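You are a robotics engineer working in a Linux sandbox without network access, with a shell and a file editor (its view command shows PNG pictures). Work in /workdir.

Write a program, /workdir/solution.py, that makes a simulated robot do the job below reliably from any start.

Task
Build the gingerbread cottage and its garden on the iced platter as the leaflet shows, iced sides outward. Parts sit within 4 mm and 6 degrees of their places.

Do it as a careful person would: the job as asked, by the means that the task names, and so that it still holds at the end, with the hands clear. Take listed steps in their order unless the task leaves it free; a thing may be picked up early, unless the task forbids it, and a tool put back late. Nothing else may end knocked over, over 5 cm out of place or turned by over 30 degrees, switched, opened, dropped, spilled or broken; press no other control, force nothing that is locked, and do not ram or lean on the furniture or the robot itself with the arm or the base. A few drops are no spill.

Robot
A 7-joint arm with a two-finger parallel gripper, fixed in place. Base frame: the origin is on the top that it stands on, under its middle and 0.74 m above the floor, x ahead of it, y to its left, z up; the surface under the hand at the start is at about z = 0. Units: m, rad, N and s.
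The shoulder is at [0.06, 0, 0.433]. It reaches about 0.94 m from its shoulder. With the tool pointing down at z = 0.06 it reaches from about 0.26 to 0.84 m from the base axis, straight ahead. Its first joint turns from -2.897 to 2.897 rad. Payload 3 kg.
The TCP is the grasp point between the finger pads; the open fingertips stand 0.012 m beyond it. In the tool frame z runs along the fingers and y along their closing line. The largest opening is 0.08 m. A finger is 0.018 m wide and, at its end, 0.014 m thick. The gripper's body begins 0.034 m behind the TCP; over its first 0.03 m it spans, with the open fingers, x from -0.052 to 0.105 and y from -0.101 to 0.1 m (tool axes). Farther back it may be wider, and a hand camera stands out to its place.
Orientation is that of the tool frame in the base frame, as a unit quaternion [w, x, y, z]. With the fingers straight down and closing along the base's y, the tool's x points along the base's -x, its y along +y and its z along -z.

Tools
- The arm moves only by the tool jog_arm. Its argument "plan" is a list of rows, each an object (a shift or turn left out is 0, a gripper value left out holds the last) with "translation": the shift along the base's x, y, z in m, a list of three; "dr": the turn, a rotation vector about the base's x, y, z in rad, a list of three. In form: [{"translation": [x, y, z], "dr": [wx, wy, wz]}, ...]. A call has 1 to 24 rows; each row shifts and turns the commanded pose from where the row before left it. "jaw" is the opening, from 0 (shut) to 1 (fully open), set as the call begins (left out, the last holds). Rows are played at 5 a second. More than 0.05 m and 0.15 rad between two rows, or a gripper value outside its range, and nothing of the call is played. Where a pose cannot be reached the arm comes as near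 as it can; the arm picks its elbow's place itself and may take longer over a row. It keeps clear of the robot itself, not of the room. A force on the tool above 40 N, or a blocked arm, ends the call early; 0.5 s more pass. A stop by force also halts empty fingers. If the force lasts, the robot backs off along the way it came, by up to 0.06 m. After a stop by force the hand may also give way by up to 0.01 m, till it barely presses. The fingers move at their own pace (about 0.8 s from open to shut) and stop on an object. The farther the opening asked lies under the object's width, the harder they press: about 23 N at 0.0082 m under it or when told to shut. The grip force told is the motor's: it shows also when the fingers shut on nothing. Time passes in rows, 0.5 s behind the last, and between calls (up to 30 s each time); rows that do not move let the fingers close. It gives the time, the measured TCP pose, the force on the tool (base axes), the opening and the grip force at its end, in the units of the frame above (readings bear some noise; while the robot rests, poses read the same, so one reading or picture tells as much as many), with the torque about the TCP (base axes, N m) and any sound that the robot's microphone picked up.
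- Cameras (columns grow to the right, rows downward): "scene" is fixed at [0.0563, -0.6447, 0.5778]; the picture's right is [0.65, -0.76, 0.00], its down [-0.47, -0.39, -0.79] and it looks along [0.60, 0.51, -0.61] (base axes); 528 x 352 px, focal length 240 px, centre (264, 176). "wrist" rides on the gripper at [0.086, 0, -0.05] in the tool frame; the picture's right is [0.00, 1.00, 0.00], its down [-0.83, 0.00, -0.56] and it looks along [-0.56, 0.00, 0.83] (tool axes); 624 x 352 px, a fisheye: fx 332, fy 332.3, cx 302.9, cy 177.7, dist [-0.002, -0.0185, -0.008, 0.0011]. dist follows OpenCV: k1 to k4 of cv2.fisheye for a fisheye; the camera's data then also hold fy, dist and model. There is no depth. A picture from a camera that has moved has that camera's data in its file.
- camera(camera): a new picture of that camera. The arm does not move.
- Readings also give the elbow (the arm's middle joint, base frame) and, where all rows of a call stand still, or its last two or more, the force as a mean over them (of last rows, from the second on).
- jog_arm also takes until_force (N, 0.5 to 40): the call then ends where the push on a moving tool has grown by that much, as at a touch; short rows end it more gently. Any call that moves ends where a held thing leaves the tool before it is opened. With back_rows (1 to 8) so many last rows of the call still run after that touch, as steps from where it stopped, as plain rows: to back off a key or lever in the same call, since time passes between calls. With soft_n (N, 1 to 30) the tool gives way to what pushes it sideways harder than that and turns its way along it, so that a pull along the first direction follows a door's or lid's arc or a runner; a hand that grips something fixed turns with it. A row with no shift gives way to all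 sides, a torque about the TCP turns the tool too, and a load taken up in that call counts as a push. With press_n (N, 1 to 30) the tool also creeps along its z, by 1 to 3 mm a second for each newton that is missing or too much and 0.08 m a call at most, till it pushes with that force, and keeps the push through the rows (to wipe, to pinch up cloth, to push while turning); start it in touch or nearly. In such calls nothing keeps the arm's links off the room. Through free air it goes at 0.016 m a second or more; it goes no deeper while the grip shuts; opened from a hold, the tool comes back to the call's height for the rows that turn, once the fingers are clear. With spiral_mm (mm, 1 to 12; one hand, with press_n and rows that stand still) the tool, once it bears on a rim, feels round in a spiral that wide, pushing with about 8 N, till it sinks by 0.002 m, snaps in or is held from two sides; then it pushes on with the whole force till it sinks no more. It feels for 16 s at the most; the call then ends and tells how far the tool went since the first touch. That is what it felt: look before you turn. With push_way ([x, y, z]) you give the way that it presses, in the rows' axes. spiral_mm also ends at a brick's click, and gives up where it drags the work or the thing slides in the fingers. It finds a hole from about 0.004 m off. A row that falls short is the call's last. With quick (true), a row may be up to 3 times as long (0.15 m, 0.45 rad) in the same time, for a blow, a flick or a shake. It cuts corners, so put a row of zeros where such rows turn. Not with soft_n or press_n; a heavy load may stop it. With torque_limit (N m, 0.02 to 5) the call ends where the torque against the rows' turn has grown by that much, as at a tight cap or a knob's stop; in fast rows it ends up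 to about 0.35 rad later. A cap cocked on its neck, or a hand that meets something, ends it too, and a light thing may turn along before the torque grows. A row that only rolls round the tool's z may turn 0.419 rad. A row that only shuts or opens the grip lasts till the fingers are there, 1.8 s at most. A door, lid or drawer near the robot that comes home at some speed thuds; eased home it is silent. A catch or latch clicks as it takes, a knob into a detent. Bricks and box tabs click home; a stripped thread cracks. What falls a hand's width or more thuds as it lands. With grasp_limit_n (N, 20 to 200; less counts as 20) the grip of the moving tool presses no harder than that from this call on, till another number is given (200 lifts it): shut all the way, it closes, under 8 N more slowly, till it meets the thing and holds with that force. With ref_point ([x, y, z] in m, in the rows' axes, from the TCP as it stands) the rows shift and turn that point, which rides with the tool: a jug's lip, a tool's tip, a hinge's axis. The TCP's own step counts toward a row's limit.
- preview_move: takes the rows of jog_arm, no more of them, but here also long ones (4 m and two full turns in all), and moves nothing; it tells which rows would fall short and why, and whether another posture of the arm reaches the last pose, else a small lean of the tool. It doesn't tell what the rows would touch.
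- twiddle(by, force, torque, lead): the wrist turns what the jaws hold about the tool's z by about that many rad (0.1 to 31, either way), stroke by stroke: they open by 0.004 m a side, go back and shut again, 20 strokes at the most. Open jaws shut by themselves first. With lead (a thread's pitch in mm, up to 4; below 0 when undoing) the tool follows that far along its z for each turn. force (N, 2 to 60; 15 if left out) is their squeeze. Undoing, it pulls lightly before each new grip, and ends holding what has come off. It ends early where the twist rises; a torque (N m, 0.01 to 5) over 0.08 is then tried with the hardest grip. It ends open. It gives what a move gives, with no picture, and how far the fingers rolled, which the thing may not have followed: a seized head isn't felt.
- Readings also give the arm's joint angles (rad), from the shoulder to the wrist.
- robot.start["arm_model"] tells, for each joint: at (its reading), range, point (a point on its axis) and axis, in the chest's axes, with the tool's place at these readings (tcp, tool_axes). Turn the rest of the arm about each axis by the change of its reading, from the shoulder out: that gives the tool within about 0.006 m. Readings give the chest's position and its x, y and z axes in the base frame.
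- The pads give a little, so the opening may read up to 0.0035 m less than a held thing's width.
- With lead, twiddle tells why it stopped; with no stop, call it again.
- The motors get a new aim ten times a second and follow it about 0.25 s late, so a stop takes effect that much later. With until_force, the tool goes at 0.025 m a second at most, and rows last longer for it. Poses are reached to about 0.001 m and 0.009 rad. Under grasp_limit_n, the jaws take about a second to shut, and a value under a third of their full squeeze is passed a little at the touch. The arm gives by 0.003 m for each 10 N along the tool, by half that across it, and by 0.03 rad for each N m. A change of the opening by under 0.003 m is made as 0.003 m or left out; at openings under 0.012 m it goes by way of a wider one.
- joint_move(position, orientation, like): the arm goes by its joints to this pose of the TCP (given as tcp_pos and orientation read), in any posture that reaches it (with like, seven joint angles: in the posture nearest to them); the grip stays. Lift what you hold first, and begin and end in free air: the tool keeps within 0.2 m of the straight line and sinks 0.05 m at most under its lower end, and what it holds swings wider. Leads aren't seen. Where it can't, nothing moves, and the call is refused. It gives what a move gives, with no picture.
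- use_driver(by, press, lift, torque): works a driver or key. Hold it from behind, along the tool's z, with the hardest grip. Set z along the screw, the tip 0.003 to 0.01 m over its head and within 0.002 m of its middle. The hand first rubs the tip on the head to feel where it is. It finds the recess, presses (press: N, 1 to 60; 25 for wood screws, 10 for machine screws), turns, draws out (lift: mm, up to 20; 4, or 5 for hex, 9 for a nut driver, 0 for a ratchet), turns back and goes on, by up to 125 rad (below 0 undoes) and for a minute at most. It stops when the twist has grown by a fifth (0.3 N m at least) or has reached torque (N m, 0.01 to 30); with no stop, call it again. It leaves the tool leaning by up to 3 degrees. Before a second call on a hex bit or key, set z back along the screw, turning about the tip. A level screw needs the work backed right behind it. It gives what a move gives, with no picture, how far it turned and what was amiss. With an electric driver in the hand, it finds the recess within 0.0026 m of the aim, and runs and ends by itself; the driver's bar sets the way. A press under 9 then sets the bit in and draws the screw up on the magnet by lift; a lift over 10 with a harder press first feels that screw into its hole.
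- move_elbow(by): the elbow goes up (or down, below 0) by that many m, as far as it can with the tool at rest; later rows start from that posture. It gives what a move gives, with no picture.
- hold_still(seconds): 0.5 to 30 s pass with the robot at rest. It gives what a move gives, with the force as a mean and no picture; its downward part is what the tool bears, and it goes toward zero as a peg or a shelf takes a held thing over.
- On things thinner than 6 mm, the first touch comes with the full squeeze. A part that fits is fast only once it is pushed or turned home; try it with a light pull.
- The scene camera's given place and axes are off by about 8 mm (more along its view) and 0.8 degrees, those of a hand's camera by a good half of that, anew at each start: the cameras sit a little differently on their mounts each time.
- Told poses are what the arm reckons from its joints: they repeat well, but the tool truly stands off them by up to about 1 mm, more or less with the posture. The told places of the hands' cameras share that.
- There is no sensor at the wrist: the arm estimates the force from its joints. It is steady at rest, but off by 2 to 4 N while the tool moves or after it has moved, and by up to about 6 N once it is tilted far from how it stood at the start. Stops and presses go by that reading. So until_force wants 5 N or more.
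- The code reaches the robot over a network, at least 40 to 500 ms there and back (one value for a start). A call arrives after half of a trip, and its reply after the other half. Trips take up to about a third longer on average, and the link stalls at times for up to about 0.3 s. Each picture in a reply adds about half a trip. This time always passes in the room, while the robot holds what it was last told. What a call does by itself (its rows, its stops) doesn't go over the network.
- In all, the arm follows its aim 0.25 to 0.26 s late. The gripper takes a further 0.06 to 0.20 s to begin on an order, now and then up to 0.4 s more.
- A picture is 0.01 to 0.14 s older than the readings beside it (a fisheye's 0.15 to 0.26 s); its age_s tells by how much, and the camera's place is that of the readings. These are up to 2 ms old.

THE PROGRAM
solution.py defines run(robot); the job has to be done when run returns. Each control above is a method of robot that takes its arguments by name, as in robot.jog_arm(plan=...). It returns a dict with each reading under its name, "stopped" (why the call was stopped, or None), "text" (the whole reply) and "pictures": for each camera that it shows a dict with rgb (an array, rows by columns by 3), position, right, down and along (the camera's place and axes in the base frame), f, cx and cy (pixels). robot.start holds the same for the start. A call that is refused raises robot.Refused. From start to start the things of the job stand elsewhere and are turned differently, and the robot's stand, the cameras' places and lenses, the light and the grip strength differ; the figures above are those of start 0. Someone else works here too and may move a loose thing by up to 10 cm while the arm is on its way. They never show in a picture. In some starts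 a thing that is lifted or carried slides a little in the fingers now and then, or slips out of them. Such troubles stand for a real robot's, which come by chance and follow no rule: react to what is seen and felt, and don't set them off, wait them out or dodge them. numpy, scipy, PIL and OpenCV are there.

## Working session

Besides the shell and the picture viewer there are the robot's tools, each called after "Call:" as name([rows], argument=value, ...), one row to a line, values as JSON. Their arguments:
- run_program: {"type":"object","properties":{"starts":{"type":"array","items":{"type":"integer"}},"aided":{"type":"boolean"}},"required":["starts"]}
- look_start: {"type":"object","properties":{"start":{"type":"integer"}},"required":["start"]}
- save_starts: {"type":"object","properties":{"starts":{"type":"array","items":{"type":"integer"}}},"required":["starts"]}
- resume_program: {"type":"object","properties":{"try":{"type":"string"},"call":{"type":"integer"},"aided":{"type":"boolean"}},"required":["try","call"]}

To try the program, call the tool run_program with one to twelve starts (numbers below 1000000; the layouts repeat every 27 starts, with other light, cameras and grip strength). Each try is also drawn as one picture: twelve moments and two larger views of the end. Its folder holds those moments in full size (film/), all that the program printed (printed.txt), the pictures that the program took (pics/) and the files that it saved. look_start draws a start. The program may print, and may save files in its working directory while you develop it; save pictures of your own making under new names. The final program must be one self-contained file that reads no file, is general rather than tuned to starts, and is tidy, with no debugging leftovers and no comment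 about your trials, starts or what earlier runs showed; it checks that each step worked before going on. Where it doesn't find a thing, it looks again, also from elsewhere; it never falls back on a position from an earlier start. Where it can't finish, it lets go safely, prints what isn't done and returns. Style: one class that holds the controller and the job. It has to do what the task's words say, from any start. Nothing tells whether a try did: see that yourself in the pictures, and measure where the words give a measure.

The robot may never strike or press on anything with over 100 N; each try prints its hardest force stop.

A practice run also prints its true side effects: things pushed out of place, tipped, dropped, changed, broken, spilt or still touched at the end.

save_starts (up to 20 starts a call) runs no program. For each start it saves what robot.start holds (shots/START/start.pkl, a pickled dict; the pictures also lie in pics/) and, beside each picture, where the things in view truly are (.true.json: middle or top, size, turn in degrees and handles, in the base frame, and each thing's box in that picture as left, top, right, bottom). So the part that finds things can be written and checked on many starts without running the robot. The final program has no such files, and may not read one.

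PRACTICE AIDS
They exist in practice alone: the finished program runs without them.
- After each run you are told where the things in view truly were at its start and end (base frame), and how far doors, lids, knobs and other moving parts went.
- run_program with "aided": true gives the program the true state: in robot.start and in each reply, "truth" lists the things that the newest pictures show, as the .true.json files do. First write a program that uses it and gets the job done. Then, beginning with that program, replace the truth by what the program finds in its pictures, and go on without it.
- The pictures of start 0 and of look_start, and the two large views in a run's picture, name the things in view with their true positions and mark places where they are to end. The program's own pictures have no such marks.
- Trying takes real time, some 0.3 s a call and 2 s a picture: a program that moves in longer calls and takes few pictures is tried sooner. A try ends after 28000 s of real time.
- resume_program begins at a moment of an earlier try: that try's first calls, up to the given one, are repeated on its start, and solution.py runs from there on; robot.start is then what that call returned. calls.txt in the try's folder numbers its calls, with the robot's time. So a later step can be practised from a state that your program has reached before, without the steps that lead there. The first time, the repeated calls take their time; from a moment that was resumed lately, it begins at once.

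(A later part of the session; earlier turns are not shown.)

```bash
cd /workdir; ls; ls dev runs; wc dev/*.py; nproc; free -g
```

```text
dev
m_scene.png
m_wrist.png
pics
runs
shots
solution.py
start0
tab.py
tab2.py
v.png
v2.png
dev:
ba0.py
ba1.py
ba2.py
ba3.py
base.py
cal4.pkl
cal4b.pkl
cam.py
e1.py
e2.py
e3.py
e4.py
edge.py
jm.py
kin.py
lg.py
mont.py
reach.py
rect.py
t1.py
z1.py

runs:
002_start1
004_start0
005_start4
006_start0
007_start1
007_start2
007_start4
007_start9
008_start2
009_start2
010_start1
010_start10
010_start22
010_start3
010_start5
010_start9
   17    46   826 dev/ba0.py
   20    75  1256 dev/ba1.py
   53   146  3152 dev/ba2.py
   66   183  3960 dev/ba3.py
   50   155  2262 dev/base.py
   47   113  2523 dev/cam.py
   14    27   541 dev/e1.py
   41    55  1727 dev/e2.py
   62   180  4374 dev/e3.py
   71   211  4881 dev/e4.py
   25    66  1283 dev/edge.py
   12    35   669 dev/jm.py
   44   128  2384 dev/kin.py
   13    64   880 dev/lg.py
   16    75  1108 dev/mont.py
   17    56  1098 dev/reach.py
   10    15   793 dev/rect.py
    9    32   638 dev/t1.py
    3     9   279 dev/z1.py
  590  1671 34634 total
2
               total        used        free      shared  buff/cache   available
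Mem:               3           0           3           0           0           3
Swap:              0           0           0
```

```bash
cd /workdir; cat dev/base.py; cat dev/kin.py; cat dev/e4.py
```

```text
import numpy as np, cv2, pickle, time
from scipy.spatial.transform import Rotation as Rot
def q2R(q): return Rot.from_quat([q[1],q[2],q[3],q[0]]).as_matrix()
def R2q(R):
    q=Rot.from_matrix(R).as_quat(); return [q[3],q[0],q[1],q[2]]
def Rz(a): return Rot.from_rotvec([0,0,a]).as_matrix()
def Ry(a): return Rot.from_rotvec([0,a,0]).as_matrix()
def Rx(a): return Rot.from_rotvec([a,0,0]).as_matrix()
DOWN=np.diag([-1.,1,-1])
CAMP=np.array([0.086,0,-0.05])
rad=np.radians
class Arm:
    def __init__(s,robot):
        s.r=robot; s.last=robot.start
        s.p=np.array(s.last['tcp_pos']); s.R=q2R(s.last['orientation']); s.shots=[]
    def go(s,p,R=None,step=0.04,rstep=0.13,via=None,**kw):
        p=np.array(p,float); R=s.R if R is None else R
        d=p-s.p; w=Rot.from_matrix(R@s.R.T).as_rotvec()
        n=int(max(1,np.ceil(np.linalg.norm(d)/step),np.ceil(np.linalg.norm(w)/rstep)))
        rows=[{'translation':list(d/n),'dr':list(w/n)}]*n
        while rows:
            s.last=s.r.jog_arm(plan=rows[:24],**kw); rows=rows[24:]
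            if s.last['stopped']: print('STOP',s.last['text']); break
        s.p=p; s.R=R
        return s.last
    def snap(s,name,cam='wrist'):
        r=s.r.camera(camera=cam); s.shots.append((name,r)); 
        return r
    def dump(s,fn='shots.pkl'):
        pickle.dump(s.shots,open(fn,'wb'))
# camera axes in the tool frame (columns: right, down, along)
_a=np.arctan2(0.5629,0.8265)
CAMR=np.array([[0,1,0],[-np.cos(_a),0,-np.sin(_a)],[-np.sin(_a),0,np.cos(_a)]]).T
def look_pose(target,dist,az,el):
    """camera looks toward azimuth az (deg), el deg off the vertical"""
    R=Rz(rad(az))@Ry(_a-rad(el))@DOWN
    al=R@CAMR[:,2]
    return np.array(target)-dist*al-R@CAMP,R
class Board:
    def __init__(s,truth):
        T=truth if isinstance(truth,list) else truth['things']
        g=[t for t in T if t['name']=='gingerbread door gable'][0]
        s.yaw=g['yaw']-90; s.R=Rz(rad(s.yaw))
        s.o=np.array([g['centre'][0],g['centre'][1],0])-s.R@[-0.005,-0.285,0]
    def P(s,p): return s.o+s.R@(np.array(p)/1000)
def go_yaw(a,p,R,az):
    """move with an explicit azimuth so the wrist never wraps"""
    while abs(az-a.az)>100:
        d=np.sign(az-a.az)*90; a.go(a.p,Rz(rad(d))@a.R); a.az+=d
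    a.go(p,R); a.az=az
import numpy as np,pickle
from base import *
class Kin:
    def __init__(s,start):
        m=start['arm_model']; s.q0=np.array(m['at']); s.lim=np.array(m['range'])
        o=np.array(start['chest position']); A=np.array(start['chest axes']).T
        s.pt=o+np.array(m['point'])@A.T; ax=np.array(m['axis'])@A.T; s.ax=ax/np.linalg.norm(ax,axis=1,keepdims=True)
        s.p0=o+A@np.array(m['tcp']); s.R0=A@np.array(m['tool_axes']).T
        s.K=np.array([np.cross(np.eye(3),a) for a in s.ax]); s.K2=s.K@s.K
    def fk(s,q):
        d=q-s.q0; E=np.eye(3)+np.sin(d)[:,None,None]*s.K+(1-np.cos(d))[:,None,None]*s.K2
        R=np.eye(3); t=np.zeros(3); P=np.empty((7,3)); A=np.empty((7,3))
        for i in range(7):
            P[i]=R@s.pt[i]+t; A[i]=R@s.ax[i]; R=R@E[i]; t=P[i]-R@s.pt[i]
        return R@s.p0+t,R@s.R0,P,A
    def ik(s,p,R,q,n=60):
        q=q.copy(); mid=s.lim.mean(1); half=(s.lim[:,1]-s.lim[:,0])/2
        for it in range(n):
            pp,RR,P,A=s.fk(q); e=np.r_[p-pp,0.3*cv2.Rodrigues(R@RR.T)[0].ravel()]
            J=np.r_[np.cross(A,pp-P).T,0.3*A.T]; Ji=J.T@np.linalg.inv(J@J.T+1e-4*np.eye(6))
            x=(q-mid)/half; g=-0.6*x**7; g[2]-=0.1*q[2]
            dq=Ji@e+(np.eye(7)-Ji@J)@g*(it<n-8)
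            q=np.clip(q+dq*min(1,0.4/max(abs(dq).max(),1e-9)),s.lim[:,0],s.lim[:,1])
        return q,np.linalg.norm(e)
    def solve(s,p,R):
        best=None; a=np.arctan2(p[1],p[0]-0.06)
        for q7 in(-2.6,-0.8,1.0):
            for sw in(0,):
                q,e=s.ik(p,R,np.array([a,0.3,sw,2.0,0,0.8,q7]))
                m=min((q-s.lim[:,0]).min(),(s.lim[:,1]-q).min(),q[3]-0.47) if e<5e-4 else -e
                if best is None or m>best[0]: best=(m,q)
        return best
LAY={'A':(.52,.235,0),'B':(.42,.335,0),'C':(.52,.185,0),'D':(.4985,-.0955,-45),'E':(.47,.285,0),'F':(.47,.235,0)}
def T(p,R=np.eye(3)):
    M=np.eye(4); M[:3,:3]=R; M[:3,3]=np.array(p)/1000; return M
def grasp(u,w,tilt,side):
    z=np.array([0,np.sin(rad(tilt)),-np.cos(rad(tilt))]); x=side*np.array([0,np.cos(rad(tilt)),np.sin(rad(tilt))])
    return T([0,u,w],np.array([x,np.cross(z,x),z]).T)
K=Kin(pickle.load(open('/workdir/shots/0/start.pkl','rb')))
def margins(M):
    out=[]
    for k,(x,y,a) in LAY.items():
        W=T([x*1000,y*1000,0],Rz(rad(a)))@M; out.append(K.solve(W[:3,3],W[:3,:3])[0])
    return ' '.join(f'{m:5.2f}' if m>=0 else f'{m*1000:5.0f}' for m in out)
def roofT(sg): return T([-25,-45+sg*60.3,87.3],Rz(rad(90*sg))@Ry(rad(-45)))
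Y=lambda p,a=0:T(p,Rz(rad(a)))
def endgrasp(w,lean):
    return T([0,0,w],Ry(rad(-lean))@DOWN)
STICK=T([0,0,8.5],Rz(rad(90))@DOWN)
JOBS=[('door',Y([-5,-285,12]),Y([13,-45,24]),grasp(0,103,0,-1),8,8),
('heart',Y([-85,-285,12]),Y([-63,-45,24],180),grasp(0,103,0,1),8,8),
('wall',Y([0,250,12]),Y([-25,-5,24],90),grasp(0,59,0,-1),8,80),
('wall',Y([80,250,12]),Y([-25,-85,24],-90),grasp(0,59,0,-1),8,80),
('roof',Y([80,-285,12]),roofT(-1),grasp(0,74,0,-1),8,10),
('roof',Y([160,-285,12]),roofT(1),grasp(-59,55,42,1),8,10),
('stick',T([165,0,27]),T([-25,-45,151],Rz(rad(90))),grasp(0,7.5,0,-1),12,8),
('forked',Y([-85,210,12]),Y([-40,100,24]),grasp(-15,75,0,-1),8,8),
('arched',Y([-85,315,12]),Y([-40,100,24],-90),grasp(-16,72,0,-1),8,88),
('fence',Y([160,210,12]),Y([73,5,24],180),grasp(-22,33,28,1),8,8),
('fence',Y([160,315,12]),Y([73,-95,24]),grasp(-20,27,50,1),8,8),
('yellow',Y([0,360,12]),Y([60,75,24],180),grasp(0,57,15,-1),8,14),
('pink',Y([80,360,12]),Y([40,118,24],180),grasp(0,57,18,-1),8,14)]
def up(M,h,d=(0,0,1)):
    M=M.copy(); M[:3,3]+=np.array(d)*h/1000; return M
def run(robot):
    K=Kin(robot.start); B=Board(robot.start['truth'])
    o=np.round(B.o/0.005)*0.005 if B.yaw==0 else np.array([0.705,-0.135,0])/np.sqrt(2)
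    W=T(o*1000,B.R); Wi=np.linalg.inv(W); st={'r':robot.start}; shots=[]; log=[]
    def cur(): return np.array(st['r']['tcp_pos']),q2R(st['r']['orientation'])
    def note(tag,r):
        st['r']=r; log.append((tag,st.get('job'),{k:r[k] for k in('t','tcp_pos','orientation','opening','wrist_force','stopped','truth','text')})); pickle.dump((W,log),open('log.pkl','wb'))
        if r['stopped'] or 'sound' in r['text']: print('!',st.get('job'),r['t'],(r['stopped'] or '')[:50],[l for l in r['text'].split('\n') if 'sound' in l])
        return r
    def line(M,step=30,**kw):
        M=W@M; p,R=cur(); d=M[:3,3]-p; w=Rot.from_matrix(M[:3,:3]@R.T).as_rotvec()
        n=int(min(22,max(1,np.ceil(np.linalg.norm(d)*1000/step),np.ceil(np.linalg.norm(w)/0.12))))
        r=note('line',robot.jog_arm(plan=[{'translation':list(d/n),'dr':list(w/n)}]*n+[{}],**kw))
        return r,np.round((np.array(r['tcp_pos'])-M[:3,3])*1000,1)
    def jump(M,q):
        M=W@M; p=M[:3,3].copy(); r=np.hypot(p[0]-0.06,p[1])
        if r<0.33: p[:2]=[0.06,0]+(p[:2]-[0.06,0])*0.33/r
        q,e=K.ik(p,M[:3,:3],q,20); q0=np.array(st['r']['joint angles']); p0=cur()[0]
        P=np.array([K.fk(q0+(q-q0)*t)[0] for t in np.linspace(0,1,12)])
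        n=1 if P[:,2].min()>min(p[2],p0[2])-0.02 else 3
        for k in range(1,n+1):
            qk=q0+(q-q0)*k/n; pk=p0+(p-p0)*k/n; R=K.fk(qk)[1] if k<n else M[:3,:3]
            note('jump',robot.joint_move(position=list(pk),orientation=R2q(R),like=list(K.ik(pk,R,qk,8)[0])))
    def snap(tag,name,exp):
        r=robot.camera(camera='wrist'); r['job']=st.get('job'); r['read']={k:st['r'][k] for k in('tcp_pos','orientation','joint angles','opening')}; r['W']=W; r['exp']=exp; shots.append((name+' '+tag,r))
        tr=r['truth']; tr=tr if isinstance(tr,list) else tr['things']
        c=[(np.linalg.norm(np.array(t['centre'])-cur()[0]),t) for t in tr if name in t['name']]
        if 0:
            t=min(c,key=lambda a:a[0])[1]; print('  ',tag,np.round((Wi@np.r_[t['centre'],1])[:3]*1000,1),t.get('yaw',0)-B.yaw,t.get('tilt'),'exp origin',np.round(exp[:3,3]*1000,1))
        pickle.dump(shots,open('shots.pkl','wb'))
    p,R=cur(); line(Wi@T([p[0]*1000,p[1]*1000,370],R)); line(T([40,0,330],B.R.T@DOWN))
    for az,el,d in((0,15,0.27),(90,40,0.2),(180,15,0.2),(180,45,0.22)):
        p,R=look_pose([0.01,0,0.024],d,az,el); M=T(p*1000,R); jump(M,K.solve((W@M)[:3,3],(W@M)[:3,:3])[1]); line(M); snap('view','cal',np.eye(4))
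    line(up(M,130))
    for name,src,dst,g,wd,ins in JOBS:
        if name=='roof': dst=up(dst,2.5,dst[:3,2])
        st['job']=name
        A=src@g; D=dst@g; qa=K.solve((W@A)[:3,3],(W@A)[:3,:3])[1]; qd=K.solve((W@D)[:3,3],(W@D)[:3,:3])[1]
        hi=lambda M:up(M,270-M[2,3]*1000)
        jump(hi(A),qa); ap=-A[:3,2]
        line(up(A,40,ap),jaw=min(1,(wd+18)/80)); snap('prepick',name,src)
        r,e=line(A,10); r=note('grip',robot.jog_arm(plan=[{}]*3,jaw=0,grasp_limit_n=20))
        line(up(A,25),6); snap('lifted',name,up(src,25)); line(up(hi(A),35*(name=='heart'),(1,0,0)))
        jump(hi(D),qd); n=dst[:3,0] if name=='roof' else (0,0,1)
        line(up(D,ins+12,n)); snap('preplace',name,up(dst,ins+12,n))
        r,e=line(up(D,max(0.5,ins-15),n),2,until_force=10)
        if ins>16: r,e=line(up(D,0.5),4,until_force=10)
        if name=='roof': line(up(up(D,0.5,n),-2,dst[:3,2]),1)
        r=note('open',robot.jog_arm(plan=[{}]*3,jaw=min(1,(wd+8)/80)))
        line(up(D,35,-D[:3,2]),8); snap('placed',name,dst); line(hi(up(D,35,-D[:3,2])))
    line(up(Wi@T(cur()[0]*1000,cur()[1]),50)); snap('end','xx',np.eye(4))
```

```bash
cd /workdir/dev; cat cam.py edge.py ba3.py lg.py mont.py rect.py
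```

```text
import numpy as np,cv2,pickle
from scipy.spatial.transform import Rotation as Rot
from scipy.optimize import least_squares
from base import *
class Cam:
    def __init__(s,pic,d=np.zeros(6),k=np.zeros(3)):
        s.pic=pic; s.rgb=pic['rgb']
        R=np.array([pic['right'],pic['down'],pic['along']]).T
        u,_,v=np.linalg.svd(R); R=u@v
        s.p=np.array(pic['position'])+R@d[:3]; s.R=R@Rot.from_rotvec(d[3:]).as_matrix()
        s.f=np.array([pic['f'],pic.get('fy',pic['f'])])+k[0]; s.c=np.array([pic['cx'],pic['cy']])+k[1:3]
        s.k=pic.get('dist')
    def proj(s,X):
        q=(np.asarray(X)-s.p)@s.R
        if s.k is None: return q[...,:2]/q[...,2:]*s.f+s.c
        r=np.hypot(q[...,0],q[...,1]); th=np.arctan2(r,q[...,2]); t2=th*th
        td=th*(1+t2*(s.k[0]+t2*(s.k[1]+t2*(s.k[2]+t2*s.k[3]))))
        return q[...,:2]*(td/np.maximum(r,1e-12))[...,None]*s.f+s.c
    def ray(s,uv):
        m=(np.asarray(uv,float)-s.c)/s.f
        if s.k is None:
            d=np.concatenate([m,np.ones_like(m[...,:1])],-1); return (d/np.linalg.norm(d,axis=-1,keepdims=True))@s.R.T
        td=np.linalg.norm(m,axis=-1); th=td.copy()
        for _ in range(12):
            t2=th*th; th=td/(1+t2*(s.k[0]+t2*(s.k[1]+t2*(s.k[2]+t2*s.k[3]))))
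        d=np.concatenate([m*(np.sin(th)/np.maximum(td,1e-12))[...,None],np.cos(th)[...,None]],-1)
        return d@s.R.T
    def onz(s,uv,z):
        d=s.ray(uv); return s.p+d*((z-s.p[2])/d[...,2])[...,None]
    def sample(s,X):
        uv=s.proj(X).astype(np.float32)
        return cv2.remap(s.rgb,uv[...,0],uv[...,1],cv2.INTER_CUBIC)
def grid(o,ex,ey,xr,yr,res):
    xs=np.arange(xr[0],xr[1],res)+res/2; ys=np.arange(yr[1],yr[0],-res)-res/2
    return np.asarray(o)+xs[None,:,None]*np.asarray(ex)+ys[:,None,None]*np.asarray(ey)
def ticks(im,xr,yr,res,step=10):
    im=np.ascontiguousarray(im); ov=im.copy()
    for x in range(int(np.ceil(xr[0]/step))*step,int(xr[1])+1,step):
        u=int(round((x-xr[0])/res-0.5)); cv2.line(ov,(u,0),(u,im.shape[0]),(0,255,255),1)
    for y in range(int(np.ceil(yr[0]/step))*step,int(yr[1])+1,step):
        v=int(round((yr[1]-y)/res-0.5)); cv2.line(ov,(0,v),(im.shape[1],v),(0,255,255),1)
    im=cv2.addWeighted(im,0.7,ov,0.3,0)
    for x in range(int(np.ceil(xr[0]/step))*step,int(xr[1])+1,step):
        cv2.putText(im,str(x),(int((x-xr[0])/res)-10,im.shape[0]-4),0,0.4,(0,0,255),1)
    for y in range(int(np.ceil(yr[0]/step))*step,int(yr[1])+1,step):
        cv2.putText(im,str(y),(2,int((yr[1]-y)/res)+4),0,0.4,(0,0,255),1)
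    return im
from cam import *
from scipy.ndimage import map_coordinates, gaussian_filter
def find_edges(F,uv,n,reach,minstep):
    """F falls along n at the edge. returns offsets, strengths"""
    t=np.arange(-reach-1,reach+1.01,0.5)
    P=uv[:,None]+t[None,:,None]*n[:,None]
    v=map_coordinates(F,[P[...,1],P[...,0]],order=1,mode='nearest')
    g=v[:,:-4]-v[:,4:]; t=t[2:-2]
    k=np.clip(g.argmax(1),1,len(t)-2); i=np.arange(len(k))
    a,b,c=g[i,k-1],g[i,k],g[i,k+1]
    ok=(b>=a)&(b>=c)&(b>minstep)
    off=t[k]+0.25*(a-c)/np.minimum(a-2*b+c,-1e-6)
    h,w=F.shape
    ok&=(uv[:,0]>3)&(uv[:,0]<w-4)&(uv[:,1]>3)&(uv[:,1]<h-4)
    return off,ok,b
ANG=np.linspace(0,2*np.pi,16,endpoint=False)
def bead_rim(cen,ax,eye):
    """silhouette points of ellipsoids (centres n x 3, semi-axes ax) from eye"""
    v=(eye-cen)/ax; D=np.linalg.norm(v,axis=1,keepdims=True); v=v/D
    a=np.cross(v,[1,0.1,0.05]); a/=np.linalg.norm(a,axis=1,keepdims=True); b=np.cross(v,a)
    ring=a[:,None]*np.cos(ANG)[:,None]+b[:,None]*np.sin(ANG)[:,None]
    return cen[:,None]+(v[:,None]/D[:,None]+ring*np.sqrt(1-1/D**2)[:,None])*ax
def hidden(P,cen,ax,eye,margin=1.0):
    d=(P[:,None]-eye)/ax; d=d/np.linalg.norm(d,axis=-1,keepdims=True); w=(cen-eye)/ax
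    return np.linalg.norm(np.cross(d,w[None]),axis=-1)<margin
exec(open('ba0.py').read().split('def blobs')[0])
from edge import *
d,k=pickle.load(open('cal4.pkl','rb'))
# pairs: x, ycentre, half length (centre of end beads)
pairs=np.array([(-63,-45.5,66),(12.3,-45.5,66),(-39.5,98,26),(72.3,-96,34),(72.3,4,34)])
shape=np.array([8,6.5,4.3,5,3.5,5.5,26.])  # side offset, first side bead, spacing, end spacing, r, h, zc
gum=np.array([70,78,48,118,11,38,22.])
def beads(pairs,sh):
    out=[]
    for x,y,L in pairs:
        for s in(-1,1):
            out.append([(x+e*sh[0],y+s*(L-sh[1]-k*sh[2]),sh[6]) for e in(-1,1) for k in range(3)]+[(x+k*sh[3],y+s*L,sh[6]) for k in(-1,0,1)])
    return np.array(out)
def unpack(x): return x[:6]/1000,x[6:9],x[9:24].reshape(5,3),x[24:31],x[31:38],x[38]
A2=np.linspace(0,2*np.pi,32,endpoint=False)
def model(x,i):
    d,k,pr,sh,gum,grow=unpack(x); C=Cam(pics[i],d+x[39+6*i:45+6*i]/1000,k); eye=(C.p-B.o)@B.R*1000
    cen=beads(pr,sh); ax=sh[[4,4,5]]
    P=bead_rim(cen.reshape(-1,3),ax,eye).reshape(-1,3)
    G=np.concatenate([np.c_[gum[2*j]+gum[4]*np.cos(A2),gum[2*j+1]+gum[4]*np.sin(A2),np.full(32,z)] for j in(0,1) for z in gum[5:7]])
    return C,eye,cen,ax,np.r_[P,G]
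W=lambda P:B.o+P@B.R.T/1000
x=np.r_[5,2,-2,2,11,3.8,0.3,2,0.2,-63.8,-45.7,66,12.2,-45.7,66,-40.3,99.2,26,72.2,-95.8,34,72.2,4.2,34,8.1,6.5,4.3,5.1,3.6,5.5,24.3,60.5,74,40.3,116.4,9.9,36.4,21,0,np.zeros(6*len(pics))]; x0=x.copy(); sig=np.r_[np.full(39,30),np.tile([2,2,2,3,3,3],len(pics))]
np.set_printoptions(suppress=True,linewidth=200)
views=[0,1,2,3,4,5,6,7,8,9,10,12,14,15,17,21,23,25,26,28,30]
for reach in (4,3,3,2,2,2):
    obs=[]
    for i in views:
        C,eye,cen,ax,P=model(x,i); uv=C.proj(W(P)); nb=90*16
        ring=uv[:nb].reshape(90,16,2); t=np.roll(ring,-1,1)-np.roll(ring,1,1); n=np.stack([t[...,1],-t[...,0]],-1)
        n*=np.sign(((ring-ring.mean(1,keepdims=True))*n).sum(-1,keepdims=True)); n=n.reshape(-1,2)
        H=hidden(P[:nb],cen.reshape(-1,3),ax,eye,1.2); H[np.arange(nb),np.arange(nb)//16]=False
        vis=~H.any(1)&(P[:nb,2]>22.5)
        ring=uv[nb:].reshape(4,32,2); t=np.roll(ring,-1,1)-np.roll(ring,1,1); n2=np.stack([t[...,1],-t[...,0]],-1)
        n2*=np.sign(((ring-ring.mean(1,keepdims=True))*n2).sum(-1,keepdims=True))
        G=P[nb:].reshape(4,32,3); face=((eye-G)[...,:2]*np.c_[np.cos(A2),np.sin(A2)]).sum(-1)/np.linalg.norm(eye-G,axis=-1)
        vis2=np.array([face[0]<-0.05,face[1]>0.05,face[2]<-0.05,face[3]>0.05]).ravel()
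        n=np.r_[n,n2.reshape(-1,2)]; n/=np.linalg.norm(n,axis=1,keepdims=True)
        f=gaussian_filter(C.rgb.astype(np.float32),(0.6,0.6,0)); f/=np.percentile(f,99.5)
        o1,ok1,_=find_edges(f[...,2],uv[:nb],n[:nb],reach,0.08); o2,ok2,_=find_edges(f[...,1]-f[...,0],uv[nb:],n[nb:],reach,0.04)
        ok=np.r_[ok1&vis,ok2&vis2]&~((uv[:,1]>258)&(abs(uv[:,0]-310)>80))
        obs.append((i,np.flatnonzero(ok),(uv+np.r_[o1,o2][:,None]*n)[ok],n[ok]))
    def res(x):
        out=[]
        for i,idx,q,n in obs:
            C,eye,cen,ax,P=model(x,i); out.append(((C.proj(W(P[idx]))-q)*n).sum(1)+x[38]*(idx<1440))
        return np.concatenate(out+[(x-x0)/sig])
    def jac(x):
        r0=res(x); J=np.zeros((len(r0),len(x)))
        for a in range(45):
            y=x.copy()
            if a<39: y[a]+=1e-4; J[:,a]=(res(y)-r0)/1e-4
            else:
                y[a::6]+=1e-4; dr=(res(y)-r0)/1e-4; j=0
                for i,idx,q,n in obs: J[j:j+len(idx),a+6*i]=dr[j:j+len(idx)]; j+=len(idx)
        J[-len(x):]=np.diag(1/sig); return J
    for it in range(5):
        r=res(x); J=jac(x); w=1/np.sqrt(1+(r/0.4)**2); w[-len(x):]=3
        x=x-np.linalg.lstsq(J*w[:,None],r*w,rcond=None)[0]
    class s: fun=res(x)
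    print(len(s.fun),np.median(abs(s.fun)),np.round(x[:9],2))
for u in unpack(x): print(np.round(u,3))
j=0
for i,idx,q,n in obs:
    print(i,len(idx),round(np.median(abs(s.fun[j:j+len(idx)])),2),np.round(x[39+6*i:45+6*i],1)); j+=len(idx)
pickle.dump((unpack(x)[:2],x[39:].reshape(-1,6)/1000),open('cal4b.pkl','wb'))
import pickle,sys,numpy as np
from base import *
W,L=pickle.load(open(sys.argv[1]+'/log.pkl','rb')); Wi=np.linalg.inv(W); prev={}
t0,t1=float(sys.argv[2]),float(sys.argv[3])
for tag,job,r in L:
    tr=r['truth']; tr=tr if isinstance(tr,list) else tr['things']; out=[]; new={}
    p=np.array(r['tcp_pos']); R=q2R(r['orientation'])
    for t in tr:
        c=np.array(t['centre']); new.setdefault(t['name'],[]).append(c)
        if t['name'] in prev and min(np.linalg.norm(c-o) for o in prev[t['name']])>0.0015:
            out.append(f"{t['name'].replace('gingerbread ','')} {np.round((Wi@np.r_[c,1])[:3]*1000)} y{t.get('yaw')} t{t.get('tilt')} inhand{np.round(R.T@(c-p)*1000)}")
    prev.update(new)
    if t0<=r['t']<=t1: print(r['t'],job,tag,np.round((Wi@np.r_[p,1])[:3]*1000),r['opening'],r['wrist_force'],out,[l for l in r['text'].split('\n') if 'sound' in l or 'hear' in l])
import pickle,cv2,numpy as np,sys
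def bright(im):
    c=im.astype(np.float32); k=np.percentile(c,99.5)
    return (255*np.clip(c/k,0,1)**0.75).astype(np.uint8)
def mont(ims,cols=3,fn='/workdir/v.png',k=1,labels=None):
    ims=[np.ascontiguousarray(cv2.resize(i,None,fx=k,fy=k,interpolation=cv2.INTER_CUBIC)) for i in ims]
    h=max(i.shape[0] for i in ims); w=max(i.shape[1] for i in ims)
    ims=[np.pad(i,((0,h-i.shape[0]),(0,w-i.shape[1]),(0,0))) for i in ims]
    if labels:
        for i,l in zip(ims,labels): cv2.putText(i,str(l),(5,20),0,0.6,(0,255,255),2)
    while len(ims)%cols: ims.append(np.zeros_like(ims[0]))
    cv2.imwrite(fn,np.vstack([np.hstack(ims[i:i+cols]) for i in range(0,len(ims),cols)])[:,:,::-1])
if __name__=='__main__':
    S=pickle.load(open(sys.argv[1],'rb')); idx=eval(sys.argv[2]); 
    cols=int(sys.argv[3]) if len(sys.argv)>3 else 3; k=float(sys.argv[4]) if len(sys.argv)>4 else 1
    mont([bright(list(S[i][1]['pictures'].values())[0]['rgb'][::-1,::-1]) for i in idx],cols,k=k,labels=[f'{i} {S[i][0]}' for i in idx],fn=sys.argv[5] if len(sys.argv)>5 else '/workdir/v.png')
exec(open('ba0.py').read().split('def blobs')[0])
(d,k),dv=pickle.load(open('cal4b.pkl','rb'))
SH=np.array([0.45,0.83,1.65])
def rect(i,x,yc,yr,zr,res=0.2):
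    C=Cam(pics[i],d+dv[i],k); C.rgb=bright(C.rgb)
    G=grid([x,yc,0],[0,1,0],[0,0,1],yr,(zr[0]+12,zr[1]+12),res)-SH
    return ticks(C.sample(B.o+G@B.R.T/1000),yr,zr,res)
if __name__=='__main__':
    mont([rect(14,-89,-285,(-80,80),(-5,125),0.18),rect(15,-89,-285,(-80,80),(-5,125),0.18),rect(23,-4,250,(-80,80),(-5,75),0.18),rect(25,76,250,(-80,80),(-5,75),0.18)],2)
    mont([rect(26,-89,210,(-35,35),(-5,95),0.14),rect(23,-89,210,(-35,35),(-5,95),0.14),rect(26,-89,315,(-35,35),(-5,95),0.14),rect(30,156,210,(-35,35),(-5,75),0.14),rect(23,78,360,(-35,35),(-5,75),0.14),rect(25,78,360,(-35,35),(-5,75),0.14)],3,fn='/workdir/v2.png')
```

```bash
cd /workdir/dev; python3 lg.py ../runs/010_start1 20 45; python3 lg.py ../runs/010_start10 45 66
```

```text
21.1 door jump [  -5. -286.  270.] 0.0801 [0.5, 1.1, 0.0] [] []
22.7 door line [  -5. -284.  155.] 0.0263 [0.9, 0.3, 0.2] [] []
24.4 door line [  -5. -285.  115.] 0.0263 [-0.1, 0.1, 0.8] [] []
26.4 door grip [  -5. -285.  115.] 0.0073 [-0.2, 0.2, 1.3] [] []
28.1 door line [  -5. -285.  140.] 0.0073 [-0.3, -0.2, -0.6] ['door gable [  -5. -285.   96.] y90.0 t0 inhand[-0.  0. 44.]'] []
30.1 door line [  -6. -285.  270.] 0.0 [0.1, -1.1, -0.6] ['door gable [   4. -285.   71.] y90.0 t9 inhand[ -0. -10. 199.]'] ['heard: thud']
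32.3 door jump [ 13. -45. 270.] 0.0 [0.4, -0.2, 0.5] ['door gable [   6. -285.   71.] y90.0 t12 inhand[240.   8. 200.]'] []
34.2 door line [ 13. -45. 147.] 0.0 [-0.1, 0.9, 1.3] [] []
37.2 door line [ 13. -45. 127.] 0.0 [0.5, -1.1, 0.7] [] []
38.6 door open [ 13. -45. 127.] 0.016 [0.8, -0.7, 1.1] [] []
40.3 door line [ 13. -45. 162.] 0.016 [0.4, -1.7, 0.1] [] []
42.0 door line [ 12. -45. 270.] 0.016 [1.8, -1.1, -0.3] [] []
47.6 heart jump [ -85. -285.  270.] 0.0159 [-0.9, 2.2, -1.9] [] []
49.2 heart line [ -85. -285.  154.] 0.0258 [-1.2, 1.6, 0.9] [] []
50.8 heart line [ -85. -285.  115.] 0.0258 [-1.0, 1.0, -1.3] [] []
52.4 heart grip [ -85. -285.  115.] 0.0067 [-0.4, 1.5, -1.1] [] []
54.1 heart line [ -85. -285.  139.] 0.0067 [0.6, 1.9, -3.0] ['heart gable [ -85. -285.   95.] y90.0 t0 inhand[ 0. -0. 44.]'] []
56.0 heart line [ -50. -285.  271.] 0.0067 [-0.1, -0.5, -4.1] ['heart gable [ -50. -285.  226.] y90.0 t0 inhand[-0. -0. 45.]'] []
58.5 heart jump [ -38. -187.  273.] 0.0 [0.3, 2.6, -1.7] ['heart gable [ -40. -195.   71.] y163.0 t1 inhand[  3.  -7. 202.]'] ['heard: thud']
62.5 heart line [-63. -45. 146.] 0.0 [-0.6, -0.9, 0.3] [] []
65.3 heart line [-62. -46. 127.] 0.0 [-0.9, 0.7, 0.3] [] []
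```

```bash
cd /workdir; python3 dev/mont.py runs/010_start3/shots.pkl "[0,2,4,5,6,7,12,13,14,15,20,21]" 3 1 v.png
```

```text
(no output)
```

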